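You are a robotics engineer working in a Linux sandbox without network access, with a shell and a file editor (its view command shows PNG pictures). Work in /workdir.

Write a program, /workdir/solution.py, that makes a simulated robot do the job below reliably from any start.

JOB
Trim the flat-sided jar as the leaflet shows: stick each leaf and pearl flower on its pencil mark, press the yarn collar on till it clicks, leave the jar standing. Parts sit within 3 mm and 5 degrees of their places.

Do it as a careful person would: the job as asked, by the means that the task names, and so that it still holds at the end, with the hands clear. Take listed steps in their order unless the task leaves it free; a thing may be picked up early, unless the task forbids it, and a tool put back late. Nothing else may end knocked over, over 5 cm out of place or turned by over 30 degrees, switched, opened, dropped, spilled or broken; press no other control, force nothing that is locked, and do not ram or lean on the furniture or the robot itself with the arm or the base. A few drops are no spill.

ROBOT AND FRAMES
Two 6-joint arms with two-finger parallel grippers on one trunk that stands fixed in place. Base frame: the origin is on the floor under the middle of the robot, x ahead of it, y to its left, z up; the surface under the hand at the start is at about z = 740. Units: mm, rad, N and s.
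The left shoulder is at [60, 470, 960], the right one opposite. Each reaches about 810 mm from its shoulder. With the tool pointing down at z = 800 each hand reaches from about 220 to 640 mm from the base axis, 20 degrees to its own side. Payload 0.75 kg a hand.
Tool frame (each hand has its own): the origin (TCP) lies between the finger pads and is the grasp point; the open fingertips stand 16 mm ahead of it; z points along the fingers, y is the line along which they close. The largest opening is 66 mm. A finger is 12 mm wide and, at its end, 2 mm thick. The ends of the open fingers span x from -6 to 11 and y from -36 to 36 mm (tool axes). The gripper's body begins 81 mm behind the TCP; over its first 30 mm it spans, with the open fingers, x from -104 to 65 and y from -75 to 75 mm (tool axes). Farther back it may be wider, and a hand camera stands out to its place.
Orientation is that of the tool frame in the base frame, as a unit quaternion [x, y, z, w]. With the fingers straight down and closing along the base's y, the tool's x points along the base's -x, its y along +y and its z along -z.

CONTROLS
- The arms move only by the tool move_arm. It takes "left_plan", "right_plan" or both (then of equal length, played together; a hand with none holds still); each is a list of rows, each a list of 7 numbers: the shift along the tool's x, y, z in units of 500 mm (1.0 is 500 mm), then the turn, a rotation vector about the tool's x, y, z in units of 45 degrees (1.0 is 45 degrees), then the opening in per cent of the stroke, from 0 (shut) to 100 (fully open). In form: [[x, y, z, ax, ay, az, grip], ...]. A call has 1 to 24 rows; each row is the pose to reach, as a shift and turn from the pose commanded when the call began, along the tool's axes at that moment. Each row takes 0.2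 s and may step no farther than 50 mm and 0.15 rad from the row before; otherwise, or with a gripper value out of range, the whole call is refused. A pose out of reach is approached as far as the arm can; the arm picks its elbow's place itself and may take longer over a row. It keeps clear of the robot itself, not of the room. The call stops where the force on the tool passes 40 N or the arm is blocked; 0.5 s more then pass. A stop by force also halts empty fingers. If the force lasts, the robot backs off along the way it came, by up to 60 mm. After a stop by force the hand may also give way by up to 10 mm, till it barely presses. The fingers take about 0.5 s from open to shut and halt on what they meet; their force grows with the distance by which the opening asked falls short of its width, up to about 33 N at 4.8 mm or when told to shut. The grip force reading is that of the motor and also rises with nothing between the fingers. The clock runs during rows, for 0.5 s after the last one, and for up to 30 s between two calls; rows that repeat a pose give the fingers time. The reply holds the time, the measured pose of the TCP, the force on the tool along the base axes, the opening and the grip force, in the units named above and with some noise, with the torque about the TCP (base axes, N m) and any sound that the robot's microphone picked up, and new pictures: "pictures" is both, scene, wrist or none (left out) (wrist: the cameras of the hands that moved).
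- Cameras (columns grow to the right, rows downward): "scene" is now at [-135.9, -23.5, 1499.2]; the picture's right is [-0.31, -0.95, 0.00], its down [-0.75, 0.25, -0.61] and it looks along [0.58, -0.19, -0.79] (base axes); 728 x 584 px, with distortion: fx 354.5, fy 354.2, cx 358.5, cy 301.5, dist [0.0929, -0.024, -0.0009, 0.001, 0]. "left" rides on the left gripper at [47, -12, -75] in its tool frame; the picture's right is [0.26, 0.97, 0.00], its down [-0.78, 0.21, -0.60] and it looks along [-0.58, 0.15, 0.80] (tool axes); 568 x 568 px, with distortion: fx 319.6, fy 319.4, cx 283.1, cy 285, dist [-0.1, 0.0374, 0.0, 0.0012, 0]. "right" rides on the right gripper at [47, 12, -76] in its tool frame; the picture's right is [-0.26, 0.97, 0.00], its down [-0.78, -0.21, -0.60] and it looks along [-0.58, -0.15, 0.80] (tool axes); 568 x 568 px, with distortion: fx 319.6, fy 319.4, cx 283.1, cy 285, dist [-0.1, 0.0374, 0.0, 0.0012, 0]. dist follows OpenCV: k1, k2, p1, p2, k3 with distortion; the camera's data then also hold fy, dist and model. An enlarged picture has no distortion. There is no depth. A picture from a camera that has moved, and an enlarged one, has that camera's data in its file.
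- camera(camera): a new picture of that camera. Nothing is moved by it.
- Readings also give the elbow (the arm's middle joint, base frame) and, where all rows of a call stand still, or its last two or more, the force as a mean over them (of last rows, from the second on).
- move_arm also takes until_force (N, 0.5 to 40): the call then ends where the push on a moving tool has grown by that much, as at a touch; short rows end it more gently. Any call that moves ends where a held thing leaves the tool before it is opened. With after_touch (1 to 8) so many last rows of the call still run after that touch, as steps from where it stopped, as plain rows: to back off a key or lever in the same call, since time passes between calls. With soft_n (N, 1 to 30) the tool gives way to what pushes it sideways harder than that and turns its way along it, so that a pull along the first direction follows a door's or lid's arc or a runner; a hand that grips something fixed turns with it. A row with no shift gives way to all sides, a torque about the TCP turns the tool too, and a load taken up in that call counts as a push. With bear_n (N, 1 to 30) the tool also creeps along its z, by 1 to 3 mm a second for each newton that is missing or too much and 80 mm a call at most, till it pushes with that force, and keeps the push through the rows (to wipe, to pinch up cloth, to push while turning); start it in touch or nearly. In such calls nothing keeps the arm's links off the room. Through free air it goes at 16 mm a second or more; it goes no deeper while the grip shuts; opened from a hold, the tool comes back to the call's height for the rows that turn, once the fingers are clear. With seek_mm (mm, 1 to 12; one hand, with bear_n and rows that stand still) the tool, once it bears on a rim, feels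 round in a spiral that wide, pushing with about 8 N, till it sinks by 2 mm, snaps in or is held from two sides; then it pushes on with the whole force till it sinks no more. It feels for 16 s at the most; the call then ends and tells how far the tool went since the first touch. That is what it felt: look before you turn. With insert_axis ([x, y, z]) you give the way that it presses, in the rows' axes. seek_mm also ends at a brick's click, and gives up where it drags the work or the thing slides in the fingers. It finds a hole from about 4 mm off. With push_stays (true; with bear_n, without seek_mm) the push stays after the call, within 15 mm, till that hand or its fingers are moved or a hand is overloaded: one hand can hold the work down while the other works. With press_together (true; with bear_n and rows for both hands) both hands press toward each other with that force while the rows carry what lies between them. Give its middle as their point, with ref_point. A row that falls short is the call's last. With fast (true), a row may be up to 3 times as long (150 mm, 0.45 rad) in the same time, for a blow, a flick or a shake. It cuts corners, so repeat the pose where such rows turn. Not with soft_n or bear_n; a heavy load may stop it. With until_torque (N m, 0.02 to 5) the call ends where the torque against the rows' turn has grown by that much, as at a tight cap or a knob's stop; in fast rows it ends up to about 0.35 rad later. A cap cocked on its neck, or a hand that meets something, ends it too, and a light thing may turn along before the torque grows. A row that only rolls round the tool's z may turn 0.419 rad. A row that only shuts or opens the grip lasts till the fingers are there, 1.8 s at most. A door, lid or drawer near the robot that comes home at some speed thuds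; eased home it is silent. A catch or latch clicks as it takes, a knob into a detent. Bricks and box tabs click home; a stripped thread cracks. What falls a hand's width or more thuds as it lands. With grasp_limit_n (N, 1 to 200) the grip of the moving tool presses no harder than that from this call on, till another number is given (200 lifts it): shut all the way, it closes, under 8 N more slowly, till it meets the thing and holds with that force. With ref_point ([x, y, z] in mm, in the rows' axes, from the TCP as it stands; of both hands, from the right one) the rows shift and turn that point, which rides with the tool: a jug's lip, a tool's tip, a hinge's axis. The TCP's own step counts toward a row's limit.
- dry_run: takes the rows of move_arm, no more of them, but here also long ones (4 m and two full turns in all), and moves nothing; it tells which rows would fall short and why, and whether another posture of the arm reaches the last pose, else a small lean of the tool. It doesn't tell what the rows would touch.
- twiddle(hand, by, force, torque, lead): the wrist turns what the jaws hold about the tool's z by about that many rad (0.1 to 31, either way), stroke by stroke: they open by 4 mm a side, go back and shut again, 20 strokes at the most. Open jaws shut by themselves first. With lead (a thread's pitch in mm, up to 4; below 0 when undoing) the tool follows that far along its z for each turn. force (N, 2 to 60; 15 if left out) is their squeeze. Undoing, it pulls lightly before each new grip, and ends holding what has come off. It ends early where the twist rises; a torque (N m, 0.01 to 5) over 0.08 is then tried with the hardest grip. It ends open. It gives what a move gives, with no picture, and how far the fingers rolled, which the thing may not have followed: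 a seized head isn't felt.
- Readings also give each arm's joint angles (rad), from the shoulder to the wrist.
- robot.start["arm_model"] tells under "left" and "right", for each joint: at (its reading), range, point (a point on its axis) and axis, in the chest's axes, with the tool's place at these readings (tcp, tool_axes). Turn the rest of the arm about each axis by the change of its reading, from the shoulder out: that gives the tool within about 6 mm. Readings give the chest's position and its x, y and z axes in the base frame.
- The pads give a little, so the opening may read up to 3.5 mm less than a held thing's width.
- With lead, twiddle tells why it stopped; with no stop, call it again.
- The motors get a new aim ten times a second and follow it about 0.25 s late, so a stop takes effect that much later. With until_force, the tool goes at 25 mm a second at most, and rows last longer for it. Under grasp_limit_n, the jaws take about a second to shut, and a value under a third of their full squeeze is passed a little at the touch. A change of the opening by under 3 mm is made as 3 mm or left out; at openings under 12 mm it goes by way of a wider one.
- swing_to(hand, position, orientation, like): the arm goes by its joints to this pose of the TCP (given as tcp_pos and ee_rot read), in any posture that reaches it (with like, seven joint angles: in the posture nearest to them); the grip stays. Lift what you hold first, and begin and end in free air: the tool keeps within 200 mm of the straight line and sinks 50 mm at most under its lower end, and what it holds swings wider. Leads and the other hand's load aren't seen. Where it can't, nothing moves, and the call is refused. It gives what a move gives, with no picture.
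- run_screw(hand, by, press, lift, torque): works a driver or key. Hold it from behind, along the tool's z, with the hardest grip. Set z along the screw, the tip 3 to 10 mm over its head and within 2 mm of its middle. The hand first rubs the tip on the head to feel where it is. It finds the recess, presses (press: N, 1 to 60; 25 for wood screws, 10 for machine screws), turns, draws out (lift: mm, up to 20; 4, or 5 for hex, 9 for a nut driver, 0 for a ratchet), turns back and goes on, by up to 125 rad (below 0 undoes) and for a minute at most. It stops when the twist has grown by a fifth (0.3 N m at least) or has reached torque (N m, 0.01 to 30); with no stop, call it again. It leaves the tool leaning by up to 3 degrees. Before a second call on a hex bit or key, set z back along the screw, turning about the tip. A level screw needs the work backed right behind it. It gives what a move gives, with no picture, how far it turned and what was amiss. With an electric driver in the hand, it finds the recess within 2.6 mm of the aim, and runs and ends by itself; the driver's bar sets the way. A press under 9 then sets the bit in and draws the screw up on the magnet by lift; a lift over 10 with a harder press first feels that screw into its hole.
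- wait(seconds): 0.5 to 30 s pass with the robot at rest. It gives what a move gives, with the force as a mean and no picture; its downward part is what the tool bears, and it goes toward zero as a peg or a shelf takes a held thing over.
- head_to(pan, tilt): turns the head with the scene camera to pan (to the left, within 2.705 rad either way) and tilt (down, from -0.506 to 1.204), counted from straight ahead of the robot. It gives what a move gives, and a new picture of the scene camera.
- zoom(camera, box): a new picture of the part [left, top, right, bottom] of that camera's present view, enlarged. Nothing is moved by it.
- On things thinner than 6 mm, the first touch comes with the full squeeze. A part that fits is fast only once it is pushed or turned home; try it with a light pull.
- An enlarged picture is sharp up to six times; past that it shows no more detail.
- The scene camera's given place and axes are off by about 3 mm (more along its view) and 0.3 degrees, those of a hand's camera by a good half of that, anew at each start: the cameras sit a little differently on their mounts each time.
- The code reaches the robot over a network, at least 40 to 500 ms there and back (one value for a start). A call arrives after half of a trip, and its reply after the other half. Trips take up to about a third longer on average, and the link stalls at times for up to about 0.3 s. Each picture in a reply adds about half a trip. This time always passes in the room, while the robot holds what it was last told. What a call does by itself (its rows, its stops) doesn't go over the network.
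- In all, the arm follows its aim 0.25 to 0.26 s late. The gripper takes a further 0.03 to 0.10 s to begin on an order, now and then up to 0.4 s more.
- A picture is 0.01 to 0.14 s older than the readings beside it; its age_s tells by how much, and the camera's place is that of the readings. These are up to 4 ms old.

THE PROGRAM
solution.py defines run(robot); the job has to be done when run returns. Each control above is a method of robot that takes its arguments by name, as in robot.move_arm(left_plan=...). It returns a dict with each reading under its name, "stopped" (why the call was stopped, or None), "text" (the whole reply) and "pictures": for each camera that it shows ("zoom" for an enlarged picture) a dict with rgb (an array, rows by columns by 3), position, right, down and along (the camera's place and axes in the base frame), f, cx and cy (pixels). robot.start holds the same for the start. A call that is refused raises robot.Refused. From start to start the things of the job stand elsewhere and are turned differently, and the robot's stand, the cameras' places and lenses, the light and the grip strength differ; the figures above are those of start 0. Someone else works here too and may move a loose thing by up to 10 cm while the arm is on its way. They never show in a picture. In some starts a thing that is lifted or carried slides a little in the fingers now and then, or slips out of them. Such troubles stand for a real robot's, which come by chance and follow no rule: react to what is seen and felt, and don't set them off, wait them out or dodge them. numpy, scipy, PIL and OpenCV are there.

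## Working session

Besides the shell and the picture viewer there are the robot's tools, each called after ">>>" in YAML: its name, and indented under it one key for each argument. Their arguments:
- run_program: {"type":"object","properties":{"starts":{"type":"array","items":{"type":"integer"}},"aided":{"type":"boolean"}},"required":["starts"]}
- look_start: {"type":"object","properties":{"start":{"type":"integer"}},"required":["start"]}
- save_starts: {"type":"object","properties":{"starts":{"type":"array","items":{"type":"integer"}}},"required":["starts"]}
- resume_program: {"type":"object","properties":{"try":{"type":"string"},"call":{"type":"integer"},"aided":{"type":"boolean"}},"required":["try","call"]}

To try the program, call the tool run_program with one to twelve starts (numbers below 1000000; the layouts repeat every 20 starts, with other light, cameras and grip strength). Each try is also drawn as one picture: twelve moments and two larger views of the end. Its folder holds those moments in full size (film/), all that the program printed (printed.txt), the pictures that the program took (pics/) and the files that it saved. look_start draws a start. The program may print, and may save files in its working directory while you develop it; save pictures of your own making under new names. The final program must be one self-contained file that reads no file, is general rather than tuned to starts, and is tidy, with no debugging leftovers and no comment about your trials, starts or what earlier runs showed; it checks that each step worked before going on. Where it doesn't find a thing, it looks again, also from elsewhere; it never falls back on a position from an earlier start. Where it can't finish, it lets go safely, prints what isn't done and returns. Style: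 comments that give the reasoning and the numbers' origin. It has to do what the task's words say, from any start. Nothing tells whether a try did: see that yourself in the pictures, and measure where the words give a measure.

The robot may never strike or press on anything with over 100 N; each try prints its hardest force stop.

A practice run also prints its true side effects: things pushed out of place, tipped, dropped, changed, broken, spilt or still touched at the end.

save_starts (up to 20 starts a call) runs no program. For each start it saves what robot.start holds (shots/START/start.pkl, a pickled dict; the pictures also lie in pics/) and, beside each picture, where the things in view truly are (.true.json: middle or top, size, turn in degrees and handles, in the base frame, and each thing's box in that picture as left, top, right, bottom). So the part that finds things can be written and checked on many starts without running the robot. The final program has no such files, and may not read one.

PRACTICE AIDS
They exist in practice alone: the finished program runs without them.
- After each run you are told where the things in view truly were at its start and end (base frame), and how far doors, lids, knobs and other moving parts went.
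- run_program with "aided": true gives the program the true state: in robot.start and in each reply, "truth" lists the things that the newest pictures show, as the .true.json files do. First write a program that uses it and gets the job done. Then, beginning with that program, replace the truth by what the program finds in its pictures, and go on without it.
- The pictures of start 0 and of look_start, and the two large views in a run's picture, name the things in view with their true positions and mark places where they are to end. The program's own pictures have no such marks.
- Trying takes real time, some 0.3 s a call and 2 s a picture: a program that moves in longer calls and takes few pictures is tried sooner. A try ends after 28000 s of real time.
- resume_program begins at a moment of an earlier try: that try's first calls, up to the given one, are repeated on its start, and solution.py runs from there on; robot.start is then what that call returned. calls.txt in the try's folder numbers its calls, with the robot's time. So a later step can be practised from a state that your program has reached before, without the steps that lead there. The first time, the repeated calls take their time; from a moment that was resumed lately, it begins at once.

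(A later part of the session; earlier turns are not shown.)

View /workdir/pics/m0.png

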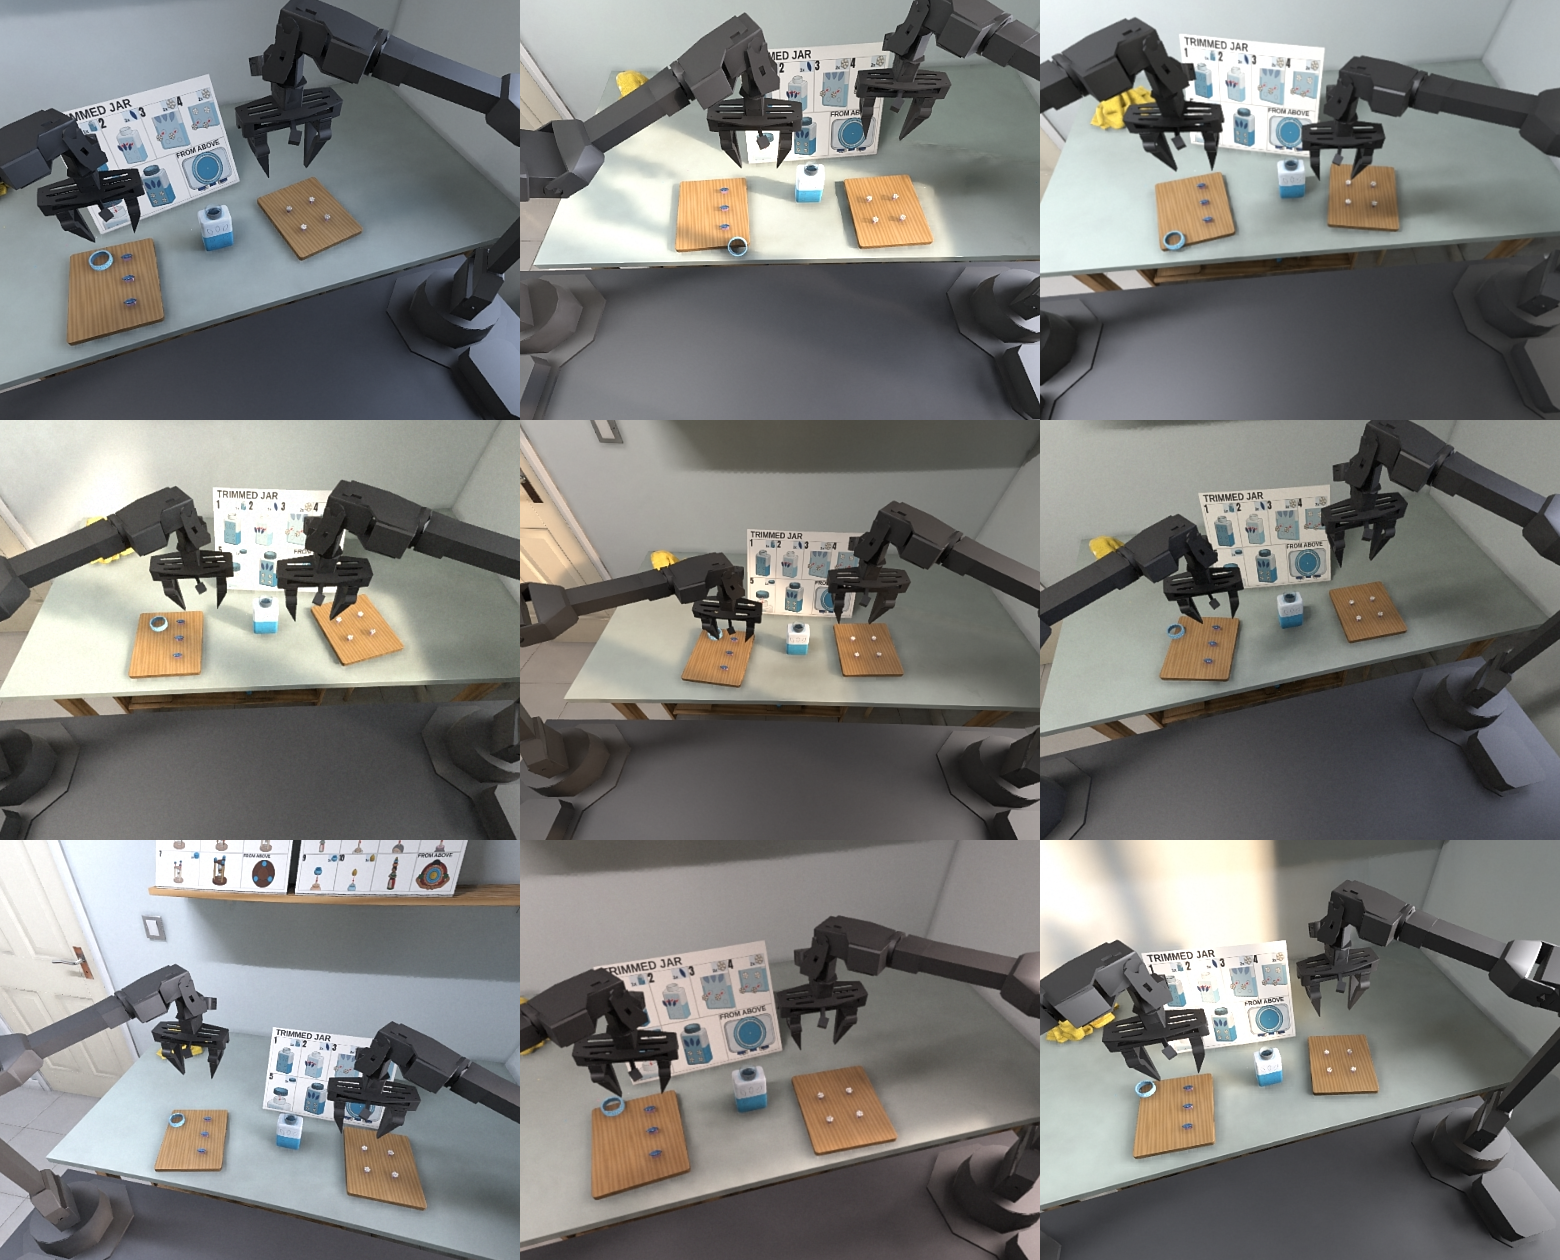

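View /workdir/pics/m1.png

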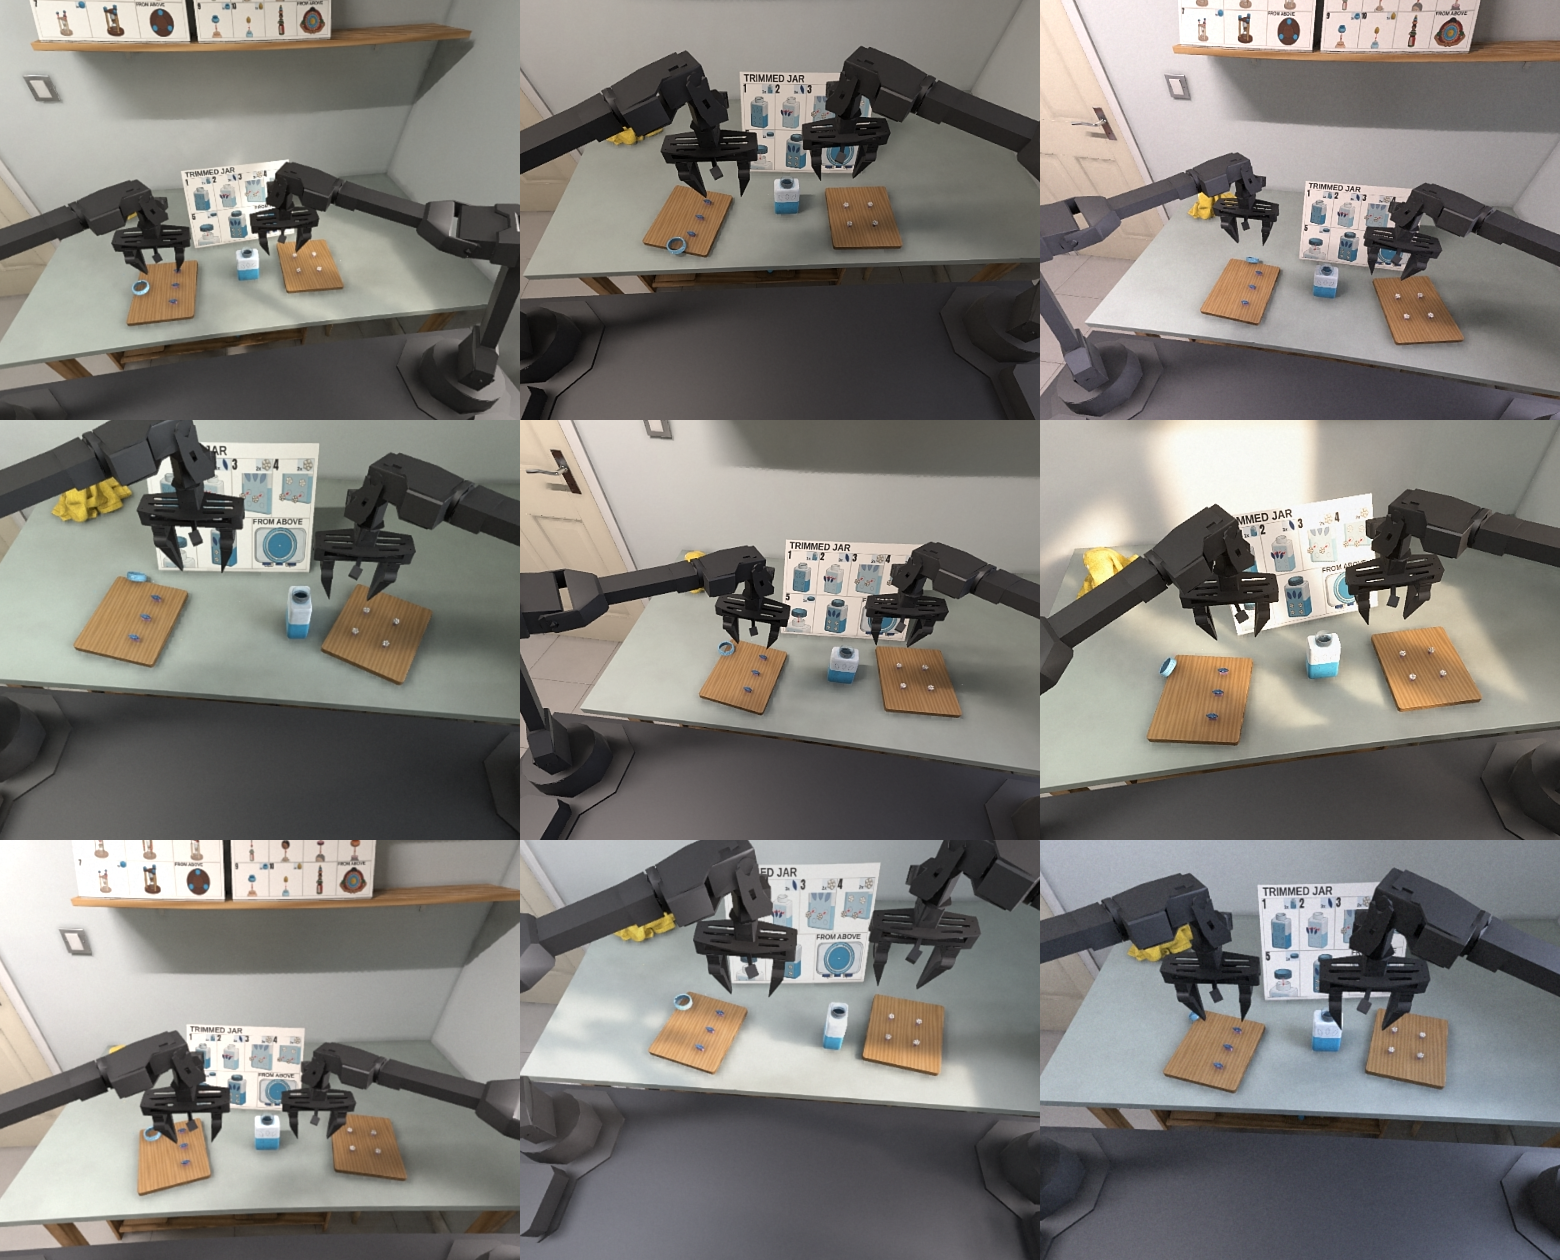

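```bash
cd /workdir; python3 -c "
import json,pickle
for i in range(20):
    seen={}
    for c in ['scene','left','right']:
        t=json.load(open(f'shots/{i}/pics/000_{c}.true.json'))
        for x in t['things']:
            seen[(x['name'],tuple(x['centre']))]=x
    print(i,[(x['name'][:9],x['centre'][:2],x['yaw'],x['tilt']) for x in seen.values() if x['name'] in ('jar leaflet','flat-sided jar','yarn collar','leaf board','flower board')])
"
```

```text
0 [('flat-side', [455.0, -100.0], -90.0, 0), ('yarn coll', [468.0, 189.0], -77.0, 0), ('leaf boar', [392.0, 165.0], -92.0, 0), ('jar leafl', [710.0, 5.0], -78.0, 0), ('flower bo', [462.0, -362.0], -80.0, 0)]
1 [('flat-side', [455.0, -100.0], -90.0, 0), ('yarn coll', [271.0, 103.0], -8.0, 41), ('flower bo', [391.0, -320.0], -87.0, 0), ('leaf boar', [393.0, 181.0], -86.0, 0), ('jar leafl', [702.0, -119.0], -86.0, 0)]
2 [('flat-side', [505.0, -50.0], -90.0, 0), ('yarn coll', [343.0, 281.0], -163.0, 0), ('flower bo', [462.0, -260.0], -101.0, 0), ('leaf boar', [458.0, 242.0], -79.0, 0)]
3 [('flat-side', [505.0, -50.0], -90.0, 0), ('yarn coll', [515.0, 284.0], 114.0, 0), ('leaf boar', [451.0, 249.0], -89.0, 0), ('flower bo', [485.0, -333.0], -74.0, 0)]
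4 [('flat-side', [505.0, -50.0], -90.0, 0), ('yarn coll', [555.0, 254.0], 118.0, 0), ('leaf boar', [466.0, 222.0], -98.0, 0), ('flower bo', [508.0, -299.0], -88.0, 0)]
5 [('flat-side', [505.0, -150.0], -90.0, 0), ('yarn coll', [534.0, 222.0], -15.0, 0), ('leaf boar', [463.0, 147.0], -106.0, 0), ('flower bo', [484.0, -414.0], -91.0, 0)]
6 [('flat-side', [455.0, 50.0], -90.0, 0), ('yarn coll', [444.0, 439.0], -30.0, 0), ('flower bo', [435.0, -231.0], -88.0, 0), ('leaf boar', [397.0, 356.0], -77.0, 0)]
7 [('flat-side', [455.0, -100.0], -90.0, 0), ('yarn coll', [514.0, 232.0], -16.0, 0), ('leaf boar', [411.0, 176.0], -86.0, 0), ('flower bo', [380.0, -316.0], -92.0, 0), ('jar leafl', [703.0, -12.0], -86.0, 0)]
8 [('flat-side', [455.0, -100.0], -90.0, 0), ('yarn coll', [499.0, 256.0], 70.0, 0), ('leaf boar', [403.0, 179.0], -95.0, 0), ('flower bo', [447.0, -337.0], -104.0, 0)]
9 [('flat-side', [505.0, -50.0], -90.0, 0), ('yarn coll', [480.0, 315.0], 156.0, 0), ('leaf boar', [470.0, 236.0], -91.0, 0), ('flower bo', [520.0, -277.0], -92.0, 0)]
10 [('flat-side', [505.0, -50.0], -90.0, 0), ('yarn coll', [355.0, 277.0], -14.0, 0), ('flower bo', [454.0, -283.0], -91.0, 0), ('leaf boar', [465.0, 254.0], -106.0, 0)]
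11 [('flat-side', [455.0, 0.0], -90.0, 0), ('yarn coll', [548.0, 283.0], -104.0, 44), ('leaf boar', [422.0, 282.0], -96.0, 0), ('flower bo', [432.0, -291.0], -77.0, 0), ('jar leafl', [691.0, -101.0], -91.0, 0)]
12 [('flat-side', [448.0, -44.0], 5.0, 0), ('yarn coll', [564.0, 392.0], 78.0, 37), ('flower bo', [446.0, -244.0], -114.0, 0), ('leaf boar', [430.0, 366.0], -100.0, 0)]
13 [('flat-side', [455.0, -100.0], -90.0, 0), ('yarn coll', [498.0, 273.0], -56.0, 0), ('leaf boar', [418.0, 192.0], -100.0, 0), ('flower bo', [472.0, -319.0], -87.0, 0), ('jar leafl', [721.0, -97.0], -87.0, 0)]
14 [('flat-side', [455.0, -150.0], -90.0, 0), ('yarn coll', [502.0, 232.0], -117.0, 44), ('leaf boar', [408.0, 143.0], -101.0, 0), ('flower bo', [428.0, -403.0], -89.0, 0), ('jar leafl', [734.0, -135.0], -81.0, 0)]
15 [('flat-side', [505.0, -50.0], -90.0, 0), ('yarn coll', [543.0, 324.0], -68.0, 0), ('flower bo', [495.0, -364.0], -100.0, 0), ('leaf boar', [476.0, 247.0], -76.0, 0)]
16 [('flat-side', [427.0, -96.0], -3.0, 0), ('yarn coll', [510.0, 353.0], -63.0, 0), ('flower bo', [457.0, -297.0], -101.0, 0), ('leaf boar', [421.0, 287.0], -105.0, 0)]
17 [('flat-side', [505.0, -50.0], -90.0, 0), ('yarn coll', [587.0, 329.0], 20.0, 38), ('leaf boar', [468.0, 249.0], -104.0, 0), ('flower bo', [504.0, -277.0], -102.0, 0)]
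18 [('flat-side', [455.0, -50.0], -90.0, 0), ('yarn coll', [448.0, 282.0], 121.0, 0), ('leaf boar', [403.0, 213.0], -93.0, 0), ('flower bo', [427.0, -303.0], -119.0, 0)]
19 [('flat-side', [405.0, -150.0], -90.0, 0), ('yarn coll', [446.0, 201.0], -75.0, 0), ('leaf boar', [379.0, 128.0], -96.0, 0), ('flower bo', [422.0, -455.0], -90.0, 0), ('jar leafl', [677.0, -158.0], -90.0, 0)]
```

```bash
cd /workdir; cat > solution.py <<'EOF'
import numpy as np
from scipy.spatial.transform import Rotation as Rot
def run(robot):
    s=robot.start
    print([k for k in dir(robot) if not k.startswith('_')])
    r=robot.swing_to(hand='left',position=[300,400,1000],orientation=[0,1,0,0])
    print(r['text'])
    r=robot.swing_to(hand='right',position=[300,-500,1000],orientation=[0,1,0,0])
    print(r['text']); print(list(r.keys()))
    r=robot.camera(camera='scene'); print(r['text']); print(list(r.keys()))
    for b in ([158,131,340,295],[158,140,258,240],[240,130,340,230],[165,200,265,300],[245,195,345,295],[280,255,350,320],[165,295,275,405],[355,225,465,335]):
        r=robot.zoom(camera='scene',box=b); print(r['text']); print({k:(v if k!='rgb' else v.shape) for k,v in r['pictures']['zoom'].items()})
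EOF
```

```text
(no output)
```

>>> run_program:
  starts: [0]
  aided: true

```text
start 0: the program ran to its end; ended at 5 s after 11 calls; force stops 0; side effects: none; picture: runs/002_start0/film.png
truly, at the start (base frame, mm): flat-sided jar middle [455.0, -100.0, 804.0], turned -90.0 degrees; glitter leaf middle [326.0, 132.0, 772.0], turned -92.0 degrees; glitter leaf middle [391.0, 130.0, 772.0], turned -92.0 degrees; glitter leaf middle [456.0, 128.0, 772.0], turned -92.0 degrees; large pearl flower middle [409.0, -325.0, 773.0], turned -80.0 degrees; large pearl flower middle [423.0, -399.0, 773.0], turned -63.0 degrees; large pearl flower middle [483.0, -312.0, 773.0], turned -46.0 degrees; large pearl flower middle [497.0, -386.0, 773.0], turned -29.0 degrees; yarn collar middle [468.0, 189.0, 766.0], turned -77.0 degrees; leaf board middle [392.0, 165.0, 755.0], turned -92.0 degrees; jar leaflet middle [710.0, 5.0, 873.0], turned -78.0 degrees; flower board middle [462.0, -362.0, 755.0], turned -80.0 degrees
truly, at the end (base frame, mm): flat-sided jar middle [455.0, -100.0, 804.0], turned -90.0 degrees; glitter leaf middle [326.0, 132.0, 772.0], turned -92.0 degrees; glitter leaf middle [391.0, 130.0, 772.0], turned -92.0 degrees; glitter leaf middle [456.0, 128.0, 772.0], turned -92.0 degrees; large pearl flower middle [409.0, -325.0, 773.0], turned -80.0 degrees; large pearl flower middle [423.0, -399.0, 773.0], turned -63.0 degrees; large pearl flower middle [483.0, -312.0, 773.0], turned -46.0 degrees; large pearl flower middle [497.0, -386.0, 773.0], turned -29.0 degrees; yarn collar middle [468.0, 189.0, 766.0], turned -77.0 degrees; flower board middle [462.0, -362.0, 755.0], turned -80.0 degrees; leaf board middle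 [392.0, 165.0, 755.0], turned -92.0 degrees
uth', 'pictures']
taken
['stopped', 'text', 'taken', 'truth', 'pictures']
3.61 times; it has an f, cx and cy of its own
{'position': array([-135.9,  -23.4, 1499.2]), 'right': array([-0.312 , -0.9501,  0.    ]), 'down': array([-0.7508,  0.2465, -0.6127]), 'along': array([ 0.5822, -0.1912, -0.7903]), 'f': 1280.2, 'cx': 750.2, 'cy': 603.6, 'age_s': 0.021, 'rgb': (581, 728, 3)}
5.94 times; it has an f, cx and cy of its own
{'position': array([-135.9,  -23.4, 1499.2]), 'right': array([-0.312 , -0.9501,  0.    ]), 'down': array([-0.7508,  0.2465, -0.6127]), 'along': array([ 0.5822, -0.1911, -0.7903]), 'f': 2104.0, 'cx': 1234.9, 'cy': 936.2, 'age_s': 0.015, 'rgb': (581, 728, 3)}
5.96 times; it has an f, cx and cy of its own
{'position': array([-135.9,  -23.4, 1499.2]), 'right': array([-0.3119, -0.9501,  0.    ]), 'down': array([-0.7508,  0.2465, -0.6127]), 'along': array([ 0.5822, -0.1911, -0.7903]), 'f': 2112.6, 'cx': 766.9, 'cy': 1001.8, 'age_s': 0.042, 'rgb': (581, 728, 3)}
5.88 times; it has an f, cx and cy of its own
{'position': array([-135.9,  -23.4, 1499.2]), 'right': array([-0.3119, -0.9501,  0.    ]), 'down': array([-0.7508,  0.2465, -0.6127]), 'along': array([ 0.5822, -0.1911, -0.7903]), 'f': 2083.8, 'cx': 1191.4, 'cy': 588.9, 'age_s': 0.012, 'rgb': (581, 728, 3)}
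5.85 times; it has an f, cx and cy of its own
{'position': array([-135.9,  -23.4, 1499.2]), 'right': array([-0.3119, -0.9501,  0.    ]), 'down': array([-0.7508,  0.2465, -0.6127]), 'along': array([ 0.5822, -0.1911, -0.7903]), 'f': 2075.5, 'cx': 732.8, 'cy': 618.5, 'age_s': 0.016, 'rgb': (581, 728, 3)}
8.94 times; it has an f, cx and cy of its own
{'position': array([-135.9,  -23.4, 1499.2]), 'right': array([-0.3119, -0.9501,  0.    ]), 'down': array([-0.7508,  0.2465, -0.6127]), 'along': array([ 0.5822, -0.1911, -0.7903]), 'f': 3170.2, 'cx': 751.4, 'cy': 415.4, 'age_s': 0.044, 'rgb': (581, 728, 3)}
5.33 times; it has an f, cx and cy of its own
{'position': array([-135.9,  -23.4, 1499.2]), 'right': array([-0.3119, -0.9501,  0.    ]), 'down': array([-0.7508,  0.2465, -0.6127]), 'along': array([ 0.5822, -0.1911, -0.7903]), 'f': 1890.1, 'cx': 1088.5, 'cy': 34.5, 'age_s': 0.037, 'rgb': (581, 728, 3)}
5.30 times; it has an f, cx and cy of its own
{'position': array([-135.9,  -23.4, 1499.2]), 'right': array([-0.3119, -0.9501,  0.    ]), 'down': array([-0.7508,  0.2465, -0.6127]), 'along': array([ 0.5822, -0.1911, -0.7903]), 'f': 1877.9, 'cx': 93.7, 'cy': 403.7, 'age_s': 0.041, 'rgb': (581, 728, 3)}
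```

```bash
cd /workdir; ls -R runs/002_start0; head -60 runs/002_start0/printed.txt; cat runs/002_start0/calls.txt
```

```text
runs/002_start0:
calls.txt
film
film.png
pics
printed.txt
solution.py

runs/002_start0/film:
00_0s.png
01_0s.png
02_0s.png
03_4s.png
04_4s.png
05_4s.png
06_4s.png
07_4s.png
08_4s.png
09_5s.png
10_5s.png
11_5s.png

runs/002_start0/pics:
000_left.json
000_left.png
000_right.json
000_right.png
000_scene.json
000_scene.png
003_scene.json
003_scene.png
004_zoom.json
004_zoom.png
005_zoom.json
005_zoom.png
006_zoom.json
006_zoom.png
007_zoom.json
007_zoom.png
008_zoom.json
008_zoom.png
009_zoom.json
009_zoom.png
010_zoom.json
010_zoom.png
011_zoom.json
011_zoom.png
['Refused', 'start']
clock: 1.8
left_tcp_pos: [299.5, 399.3, 995.4]
left_ee_rot: [0.001, 1.0, 0.003, -0.01]
left_ft_force: [4.0, -1.5, -0.2]
left_ft_torque: [0.01, 0.15, 0.02]
left_grip_width: 66.1
left_grip_force: 0.0
left_joint angles: [0.286, -0.323, 0.0, 2.122, 0.0, 1.361, 0.284]
left_elbow: [22.9, 480.9, 1263.0]
right_tcp_pos: [288.2, -205.0, 1113.2]
right_ee_rot: [-0.002, 1.0, -0.005, -0.004]
right_ft_force: [1.1, 0.4, 1.1]
right_ft_torque: [-0.06, 0.1, -0.01]
right_grip_width: 66.1
right_grip_force: 0.1
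right_joint angles: [0.86, -0.007, 0.0, 1.401, 0.0, 1.761, 0.855]
right_elbow: [96.9, -426.9, 1260.0]
chest position: [0.0, -0.1, 959.9]
chest axes: [[1.0, 0.0001, 0.0], [-0.0001, 1.0, 0.0], [0.0, 0.0, 1.0]]
head pan, tilt: [-0.318, 0.911]
clock: 3.7
left_tcp_pos: [299.2, 399.4, 995.1]
left_ee_rot: [0.001, 1.0, 0.003, -0.01]
left_ft_force: [2.3, -0.6, 0.0]
left_ft_torque: [-0.01, 0.13, 0.02]
left_grip_width: 66.1
left_grip_force: 0.2
left_joint angles: [0.286, -0.323, 0.0, 2.124, 0.0, 1.361, 0.284]
left_elbow: [22.9, 480.9, 1263.0]
right_tcp_pos: [300.3, -498.6, 996.7]
right_ee_rot: [-0.002, 1.0, 0.002, -0.008]
right_ft_force: [3.1, 0.7, 0.4]
right_ft_torque: [-0.01, 0.1, -0.04]
right_grip_width: 66.1
right_grip_force: 0.1
right_joint angles: [-0.12, -0.353, 0.0, 2.143, 0.002, 1.367, -0.124]
right_elbow: [12.9, -464.0, 1262.0]
chest position: [0.0, -0.1, 959.9]
chest axes: [[1.0, -0.0001, 0.0], [0.0001, 1.0, 0.0], [0.0, 0.0, 1.0]]
head pan, tilt: [-0.318, 0.911]
['stopped', 'text', 'clock', 'left_tcp_pos', 'left_ee_rot', 'left_ft_force', 'left_ft_torque', 'left_grip_width', 'left_grip_force', 'left_joint angles', 'left_elbow', 'right_tcp_pos', 'right_ee_rot', 'right_ft_force', 'right_ft_torque', 'right_grip_width', 'right_grip_force', 'right_joint angles', 'right_elbow', 'chest position', 'chest axes', 'head pan, tilt', 'truth', 'pictures']
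taken
['stopped', 'text', 'taken', 'truth', 'pictures']
3.61 times; it has an f, cx and cy of its own
{'position': array([-135.9,  -23.4, 1499.2]), 'right': array([-0.312 , -0.9501,  0.    ]), 'down': array([-0.7508,  0.2465, -0.6127]), 'along': array([ 0.5822, -0.1912, -0.7903]), 'f': 1280.2, 'cx': 750.2, 'cy': 603.6, 'age_s': 0.021, 'rgb': (581, 728, 3)}
5.94 times; it has an f, cx and cy of its own
{'position': array([-135.9,  -23.4, 1499.2]), 'right': array([-0.312 , -0.9501,  0.    ]), 'down': array([-0.7508,  0.2465, -0.6127]), 'along': array([ 0.5822, -0.1911, -0.7903]), 'f': 2104.0, 'cx': 1234.9, 'cy': 936.2, 'age_s': 0.015, 'rgb': (581, 728, 3)}
5.96 times; it has an f, cx and cy of its own
{'position': array([-135.9,  -23.4, 1499.2]), 'right': array([-0.3119, -0.9501,  0.    ]), 'down': array([-0.7508,  0.2465, -0.6127]), 'along': array([ 0.5822, -0.1911, -0.7903]), 'f': 2112.6, 'cx': 766.9, 'cy': 1001.8, 'age_s': 0.042, 'rgb': (581, 728, 3)}
5.88 times; it has an f, cx and cy of its own
{'position': array([-135.9,  -23.4, 1499.2]), 'right': array([-0.3119, -0.9501,  0.    ]), 'down': array([-0.7508,  0.2465, -0.6127]), 'along': array([ 0.5822, -0.1911, -0.7903]), 'f': 2083.8, 'cx': 1191.4, 'cy': 588.9, 'age_s': 0.012, 'rgb': (581, 728, 3)}
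5.85 times; it has an f, cx and cy of its own
{'position': array([-135.9,  -23.4, 1499.2]), 'right': array([-0.3119, -0.9501,  0.    ]), 'down': array([-0.7508,  0.2465, -0.6127]), 'along': array([ 0.5822, -0.1911, -0.7903]), 'f': 2075.5, 'cx': 732.8, 'cy': 618.5, 'age_s': 0.016, 'rgb': (581, 728, 3)}
8.94 times; it has an f, cx and cy of its own
{'position': array([-135.9,  -23.4, 1499.2]), 'right': array([-0.3119, -0.9501,  0.    ]), 'down': array([-0.7508,  0.2465, -0.6127]), 'along': array([ 0.5822, -0.1911, -0.7903]), 'f': 3170.2, 'cx': 751.4, 'cy': 415.4, 'age_s': 0.044, 'rgb': (581, 728, 3)}
5.33 times; it has an f, cx and cy of its own
{'position': array([-135.9,  -23.4, 1499.2]), 'right': array([-0.3119, -0.9501,  0.    ]), 'down': array([-0.7508,  0.2465, -0.6127]), 'along': array([ 0.5822, -0.1911, -0.7903]), 'f': 1890.1, 'cx': 1088.5, 'cy': 34.5, 'age_s': 0.037, 'rgb': (581, 728, 3)}
5.30 times; it has an f, cx and cy of its own
{'position': array([-135.9,  -23.4, 1499.2]), 'right': array([-0.3119, -0.9501,  0.    ]), 'down': array([-0.7508,  0.2465, -0.6127]), 'along': array([ 0.5822, -0.1911, -0.7903]), 'f': 1877.9, 'cx': 93.7, 'cy': 403.7, 'age_s': 0.041, 'rgb': (581, 728, 3)}
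1 1.8 s swing_to
2 3.7 s swing_to
3 3.8 s camera
4 4.0 s zoom
5 4.1 s zoom
6 4.3 s zoom
7 4.5 s zoom
8 4.6 s zoom
9 4.8 s zoom
10 5.0 s zoom
11 5.1 s zoom
```

View /workdir/runs/002_start0/pics/004_zoom.png

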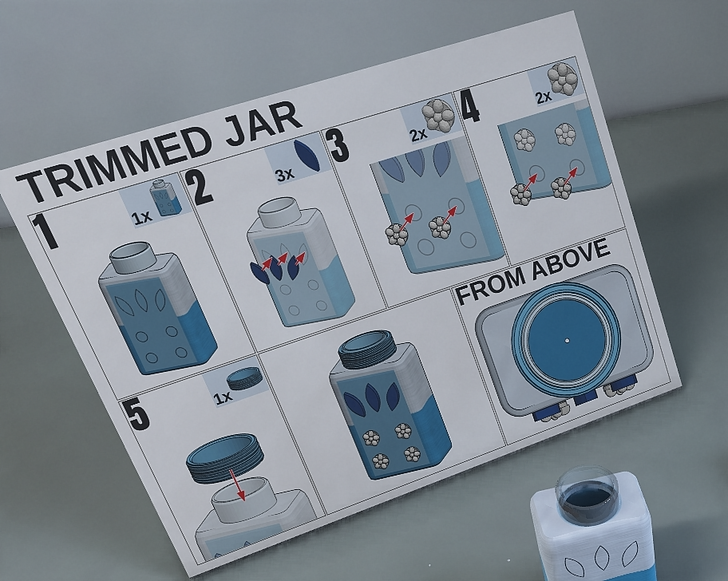

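```bash
cd /workdir; cat > mont.py <<'EOF'
import sys, cv2, numpy as np
def mont(files, out, cols=2, scale=1.0):
    ims=[cv2.imread(f) if isinstance(f,str) else f for f in files]
    if scale!=1: ims=[cv2.resize(i,None,fx=scale,fy=scale,interpolation=cv2.INTER_AREA if scale<1 else cv2.INTER_CUBIC) for i in ims]
    h=max(i.shape[0] for i in ims); w=max(i.shape[1] for i in ims)
    rows=(len(ims)+cols-1)//cols
    M=np.zeros((rows*h,cols*w,3),np.uint8)
    for k,i in enumerate(ims):
        M[(k//cols)*h:(k//cols)*h+i.shape[0],(k%cols)*w:(k%cols)*w+i.shape[1]]=i
        if isinstance(files[k],str): cv2.putText(M,files[k].split('/')[-1][:-4],((k%cols)*w+3,(k//cols)*h+13),0,0.45,(0,0,255),1)
    cv2.imwrite(out,M)
if __name__=='__main__':
    mont(sys.argv[4:],sys.argv[1],int(sys.argv[2]),float(sys.argv[3]))
EOF
python3 mont.py pics/a.png 2 1 runs/002_start0/pics/00[5-8]_zoom.png; python3 mont.py pics/b.png 2 1 runs/002_start0/pics/009_zoom.png runs/002_start0/pics/01[01]_zoom.png
```

```text
(no output)
```

View /workdir/pics/a.png

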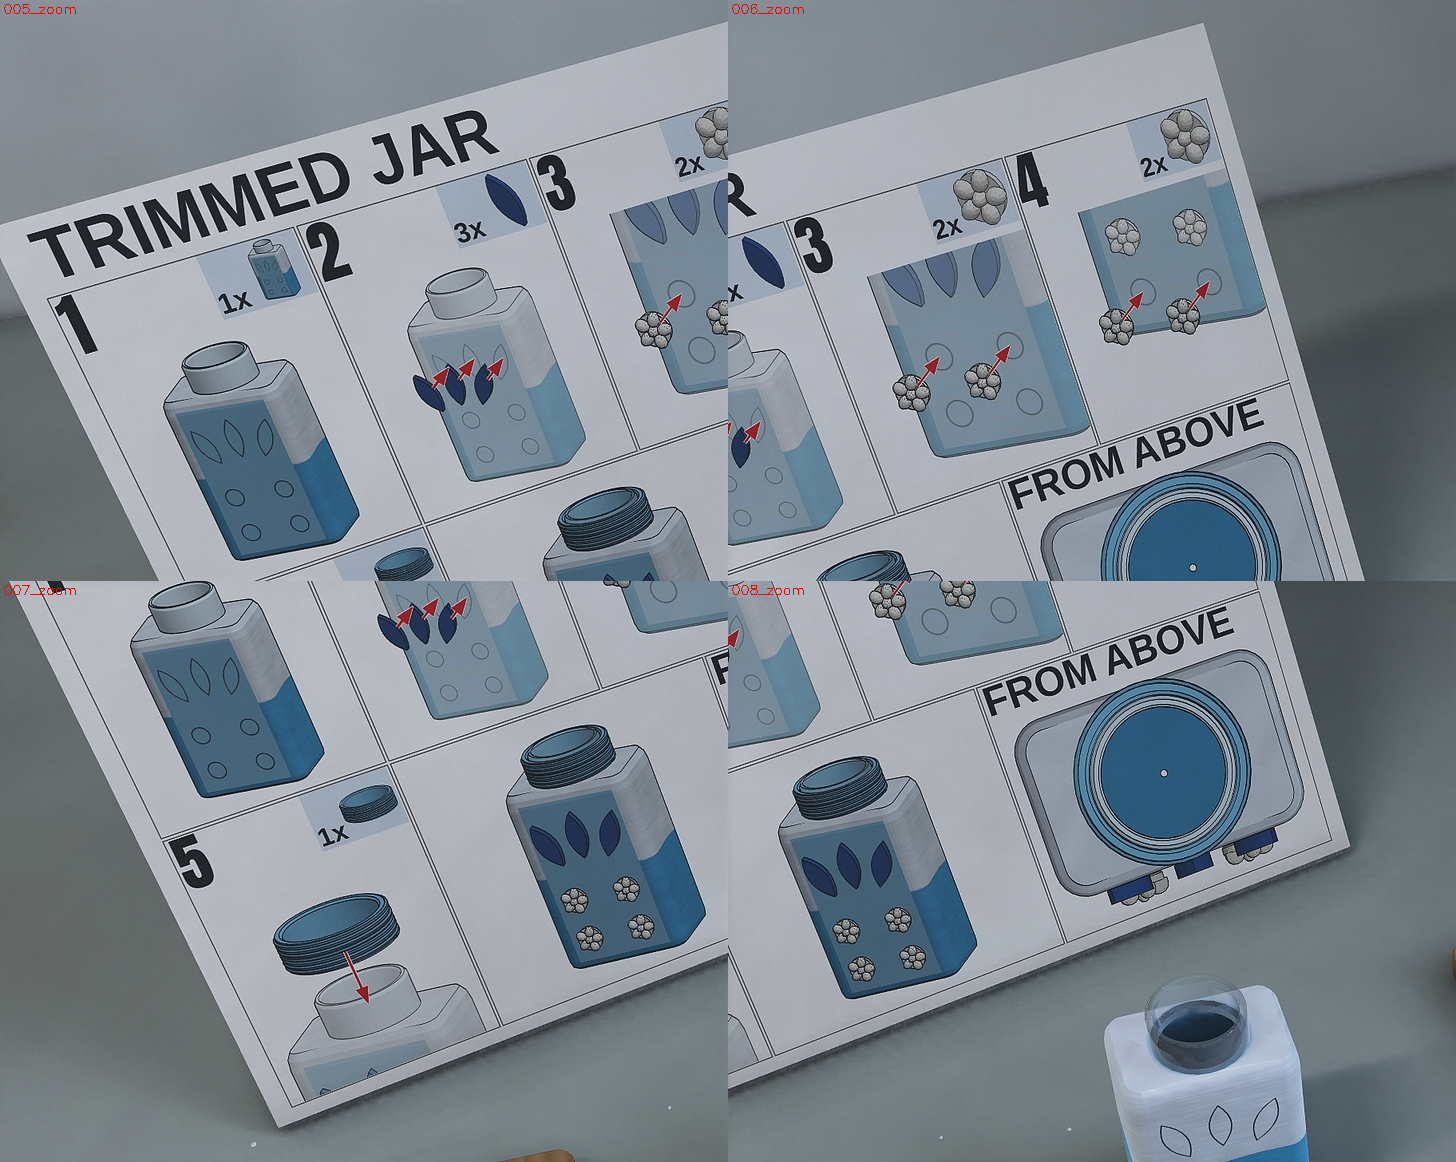

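View /workdir/pics/b.png

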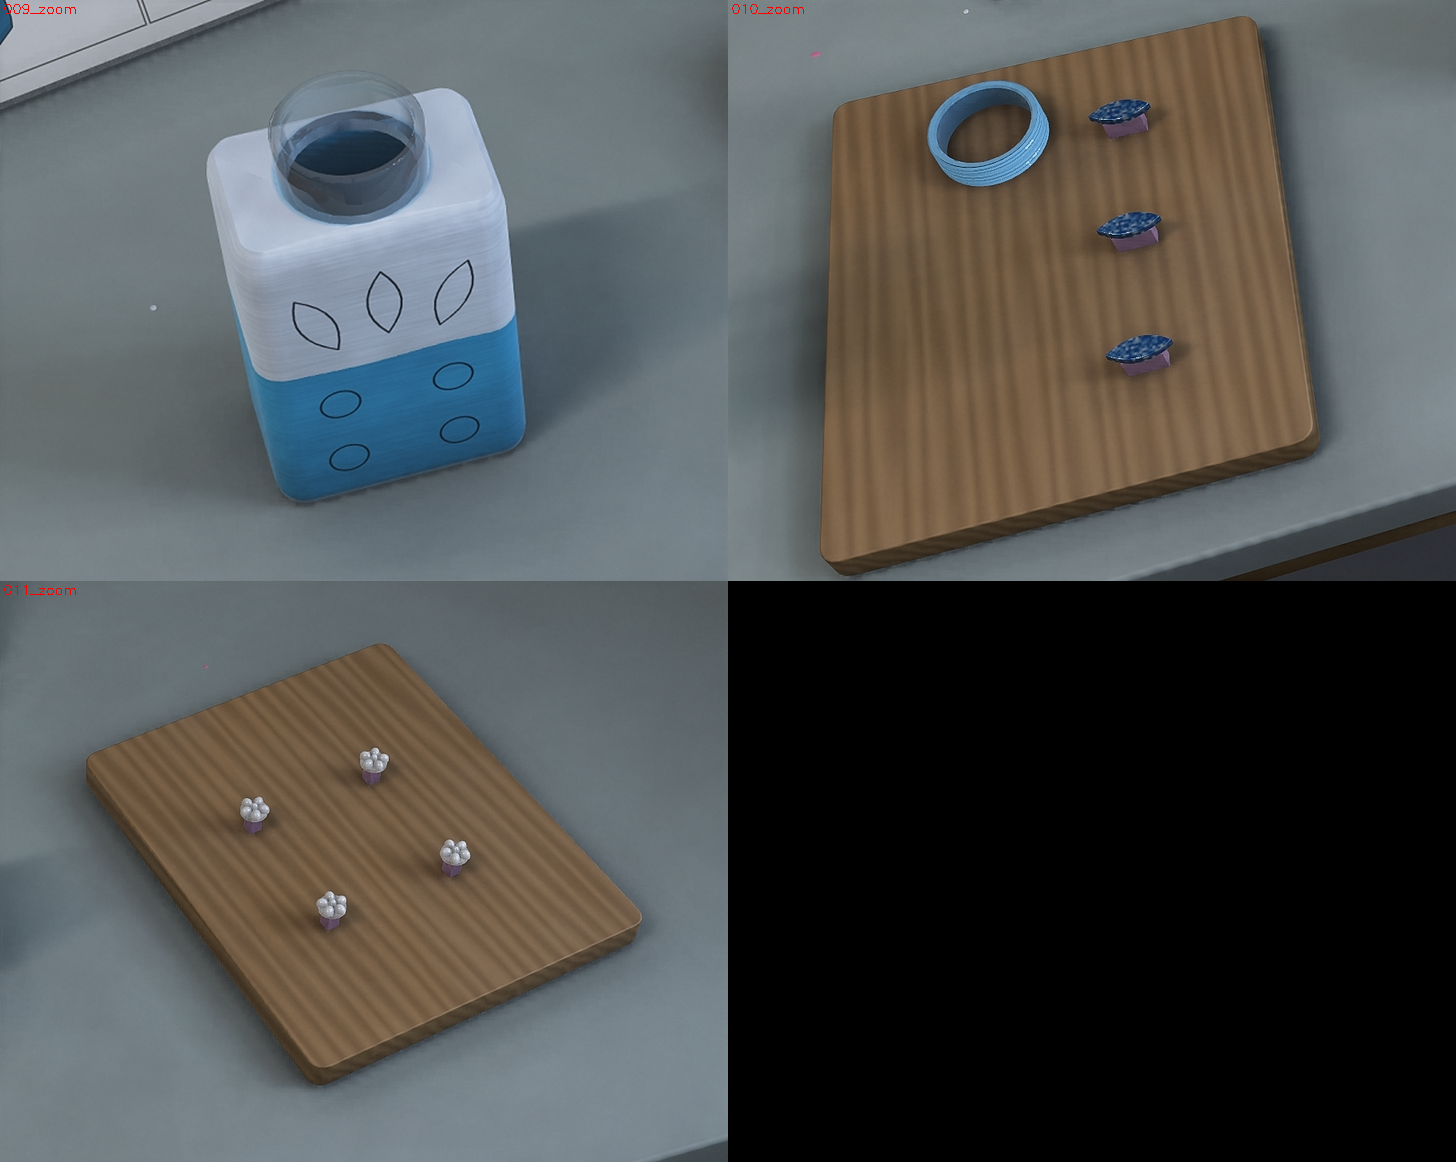

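```bash
cd /workdir
cat > xlib.py <<'EOF'
import numpy as np, pickle
from scipy.spatial.transform import Rotation as Rot
DOWN=np.diag([-1.,1,-1])
def Rz(a): return Rot.from_euler('z',a,degrees=True).as_matrix()
def Ry(a): return Rot.from_euler('y',a,degrees=True).as_matrix()
def Rx(a): return Rot.from_euler('x',a,degrees=True).as_matrix()
class X:
    def __init__(s,robot):
        s.robot=robot; s.r=robot.start; s.g={h:s.r[h+'_grip_width']/66.1*100 for h in('left','right')}; s.log=[]
        s.g={h:min(100,v) for h,v in s.g.items()}
    def pose(s,h): return np.array(s.r[h+'_tcp_pos']),Rot.from_quat(s.r[h+'_ee_rot']).as_matrix()
    def swing(s,h,p,R,**k):
        s.r=s.robot.swing_to(hand=h,position=[float(x) for x in p],orientation=[float(x) for x in Rot.from_matrix(R).as_quat()],**k); s.keep()
    def keep(s): s.log.append({k:v for k,v in s.r.items() if k!='pictures'})
    def rel(s,h,d,w=(0,0,0),grip=None,step=25,hold=0,**k):
        p,R=s.pose(h)
        d=R.T@np.array(d,float); w=R.T@np.array(w,float)
        n=int(max(1,np.ceil(np.linalg.norm(d)/step),np.ceil(np.linalg.norm(w)/0.12))); n=min(n,24-hold)
        if grip is not None: s.g[h]=grip
        rows=[[*(d*f/500),*(w*f/(np.pi/4)),s.g[h]] for f in list(np.arange(1,n+1)/n)+[1]*hold]
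        s.r=s.robot.move_arm(**{h+'_plan':[[float(x) for x in r] for r in rows]},**k); s.keep()
        return s.r
    def goto(s,h,p1,R1,n=1,**k):
        for i in range(n):
            p,R=s.pose(h)
            s.rel(h,np.array(p1)-p,Rot.from_matrix(R1@R.T).as_rotvec(),**k)
    def show(s,h,t=''):
        r=s.r; p,R=s.pose(h)
        print(t,r['clock'],p,np.round(Rot.from_matrix(R@DOWN.T).as_rotvec(degrees=True),2),'F',r[h+'_ft_force'],'g',r[h+'_grip_width'],r[h+'_grip_force'],r['stopped'] or '')
    def save(s): pickle.dump(s.log,open('log.pkl','wb'))
EOF
cat > e1.py <<'EOF'
def run(robot):
    x=X(robot); h='left'
    x.swing('right',[300,-500,1000],DOWN)
    x.swing(h,[391,130,900],DOWN); x.show(h)
    robot.camera(camera=h)
    x.goto(h,[391,130,830],DOWN,n=2); x.show(h)
    robot.camera(camera=h)
    for ax in range(3):
        for sg,n in((1,6),(-1,8),(1,2)):
            for i in range(n):
                d=np.zeros(3); d[ax]=sg
                x.rel(h,d); x.show(h,f'{ax} {sg}')
    x.r=robot.wait(seconds=2); x.show(h,'wait')
    for g in (60,40,25,20,0):
        r=x.rel(h,[0,0,0],grip=g,pictures='wrist'); x.show(h,f'grip {g}')
    print(r['text'])
    robot.zoom(camera=h,box=[184,184,384,384])
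    robot.camera(camera='scene')
    robot.zoom(camera='scene',box=[140,220,290,370])
    x.save()
EOF
cat xlib.py e1.py > solution.py
```

```text
(no output)
```

>>> run_program:
  starts: [0]
  aided: true

```text
start 0: the program ran to its end; ended at 53 s after 63 calls; force stops 0; side effects: none; picture: runs/003_start0/film.png
truly, at the start (base frame, mm): flat-sided jar middle [455.0, -100.0, 804.0], turned -90.0 degrees; glitter leaf middle [326.0, 132.0, 772.0], turned -92.0 degrees; glitter leaf middle [391.0, 130.0, 772.0], turned -92.0 degrees; glitter leaf middle [456.0, 128.0, 772.0], turned -92.0 degrees; large pearl flower middle [409.0, -325.0, 773.0], turned -80.0 degrees; large pearl flower middle [423.0, -399.0, 773.0], turned -63.0 degrees; large pearl flower middle [483.0, -312.0, 773.0], turned -46.0 degrees; large pearl flower middle [497.0, -386.0, 773.0], turned -29.0 degrees; yarn collar middle [468.0, 189.0, 766.0], turned -77.0 degrees; leaf board middle [392.0, 165.0, 755.0], turned -92.0 degrees; jar leaflet middle [710.0, 5.0, 873.0], turned -78.0 degrees; flower board middle [462.0, -362.0, 755.0], turned -80.0 degrees
truly, at the end (base frame, mm): flat-sided jar middle [455.0, -100.0, 804.0], turned -90.0 degrees; glitter leaf middle [326.0, 132.0, 772.0], turned -92.0 degrees; glitter leaf middle [391.0, 130.0, 772.0], turned -92.0 degrees; glitter leaf middle [456.0, 128.0, 772.0], turned -92.0 degrees; large pearl flower middle [409.0, -325.0, 773.0], turned -80.0 degrees; large pearl flower middle [423.0, -399.0, 773.0], turned -63.0 degrees; large pearl flower middle [483.0, -312.0, 773.0], turned -46.0 degrees; large pearl flower middle [497.0, -386.0, 773.0], turned -29.0 degrees; yarn collar middle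 [468.0, 189.0, 766.0], turned -77.0 degrees; leaf board middle [392.0, 165.0, 755.0], turned -92.0 degrees; flower board middle [462.0, -362.0, 755.0], turned -80.0 degrees; jar leaflet middle [710.0, 5.0, 873.0], turned -78.0 degrees
9 131.7 823.9] [ 0.34  0.34 -0.34] F [2.2, -2.1, -0.7] g 66.1 0.0 
2 1 34.7 [388.5 131.8 824.1] [ 0.34  0.34 -0.34] F [0.8, -1.4, -1.0] g 66.1 0.1 
2 1 35.5 [388.3 132.  824.2] [ 0.46  0.46 -0.34] F [0.6, -1.1, -0.7] g 66.1 0.1 
2 1 36.3 [388.  132.3 824.2] [ 0.57  0.46 -0.46] F [1.1, -1.3, -2.1] g 66.1 0.1 
2 -1 37.1 [388.  132.3 824.3] [ 0.57  0.46 -0.46] F [1.8, -1.3, -1.6] g 66.1 0.1 
2 -1 38.0 [388.  132.3 824.4] [ 0.57  0.46 -0.46] F [1.4, -1.8, -1.3] g 66.1 0.0 
2 -1 38.8 [388.  132.3 824.4] [ 0.46  0.46 -0.46] F [1.3, -1.1, -0.5] g 66.1 0.0 
2 -1 39.6 [388.  132.3 824.4] [ 0.46  0.46 -0.46] F [1.6, -1.1, -0.1] g 66.1 0.0 
2 -1 40.4 [388.3 132.  824.4] [ 0.46  0.34 -0.34] F [1.2, -0.4, 0.4] g 66.1 0.2 
2 -1 41.2 [388.8 131.5 824.4] [ 0.34  0.34 -0.46] F [1.0, -1.4, -0.3] g 66.1 0.0 
2 -1 42.0 [388.9 131.4 824.4] [ 0.34  0.23 -0.46] F [0.3, -0.2, -0.2] g 66.1 0.1 
2 -1 42.8 [389.8 130.7 824.3] [ 0.    0.   -0.34] F [1.4, -1.2, -0.4] g 66.1 0.0 
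2 1 43.6 [389.8 130.8 824.1] [ 0.    0.   -0.34] F [1.1, -1.4, 1.0] g 66.1 0.0 
2 1 44.4 [389.4 131.2 824.1] [ 0.11  0.11 -0.34] F [-1.3, 1.7, -0.3] g 66.1 0.1 
wait 47.0 [389.3 131.2 824.1] [ 0.23  0.11 -0.34] F [-0.2, 1.4, -0.4] g 66.1 0.0 
grip 60 48.0 [389.3 131.3 824. ] [ 0.23  0.23 -0.34] F [0.6, -1.7, -0.2] g 39.9 0.0 
grip 40 49.1 [389.3 131.3 824. ] [ 0.23  0.23 -0.34] F [0.9, -0.9, 0.1] g 25.9 0.1 
grip 25 50.2 [389.2 131.3 823.9] [ 0.23  0.23 -0.34] F [0.0, -1.0, 1.0] g 16.1 0.0 
grip 20 51.5 [389.2 131.3 823.9] [ 0.23  0.23 -0.34] F [-1.0, 0.8, -0.5] g 12.9 0.1 
grip 0 52.6 [389.2 131.3 823.9] [ 0.23  0.23 -0.34] F [-0.7, -0.1, -0.2] g 0.0 25.7 
clock: 52.6
left_tcp_pos: [389.2, 131.3, 823.9]
left_ee_rot: [0.003, 1.0, 0.002, -0.002]
left_ft_force: [-0.7, -0.1, -0.2]
left_mean force: [-0.6, 0.59, 0.18]
left_ft_torque: [-0.02, -0.01, 0.0]
left_grip_width: 0.0
left_grip_force: 25.7
left_joint angles: [0.799, 0.585, 0.0, 1.524, 0.0, 1.038, 0.791]
left_elbow: [210.0, 316.0, 1177.0]
right_tcp_pos: [298.7, -499.5, 996.3]
right_ee_rot: [-0.001, 1.0, 0.001, -0.006]
right_ft_force: [0.2, -0.6, 0.0]
right_mean force: [0.74, 0.17, -0.35]
right_ft_torque: [0.0, 0.02, -0.03]
right_grip_width: 66.1
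right_grip_force: 0.1
right_joint angles: [-0.124, -0.358, 0.0, 2.15, 0.0, 1.363, -0.126]
right_elbow: [11.0, -463.9, 1262.0]
left joints allow a turn about the tool's z of: [3.84, -2.269]
chest position: [0.0, -0.1, 959.9]
chest axes: [[1.0, 0.0, 0.0], [0.0, 1.0, 0.0], [0.0, 0.0, 1.0]]
head pan, tilt: [-0.318, 0.911]
```

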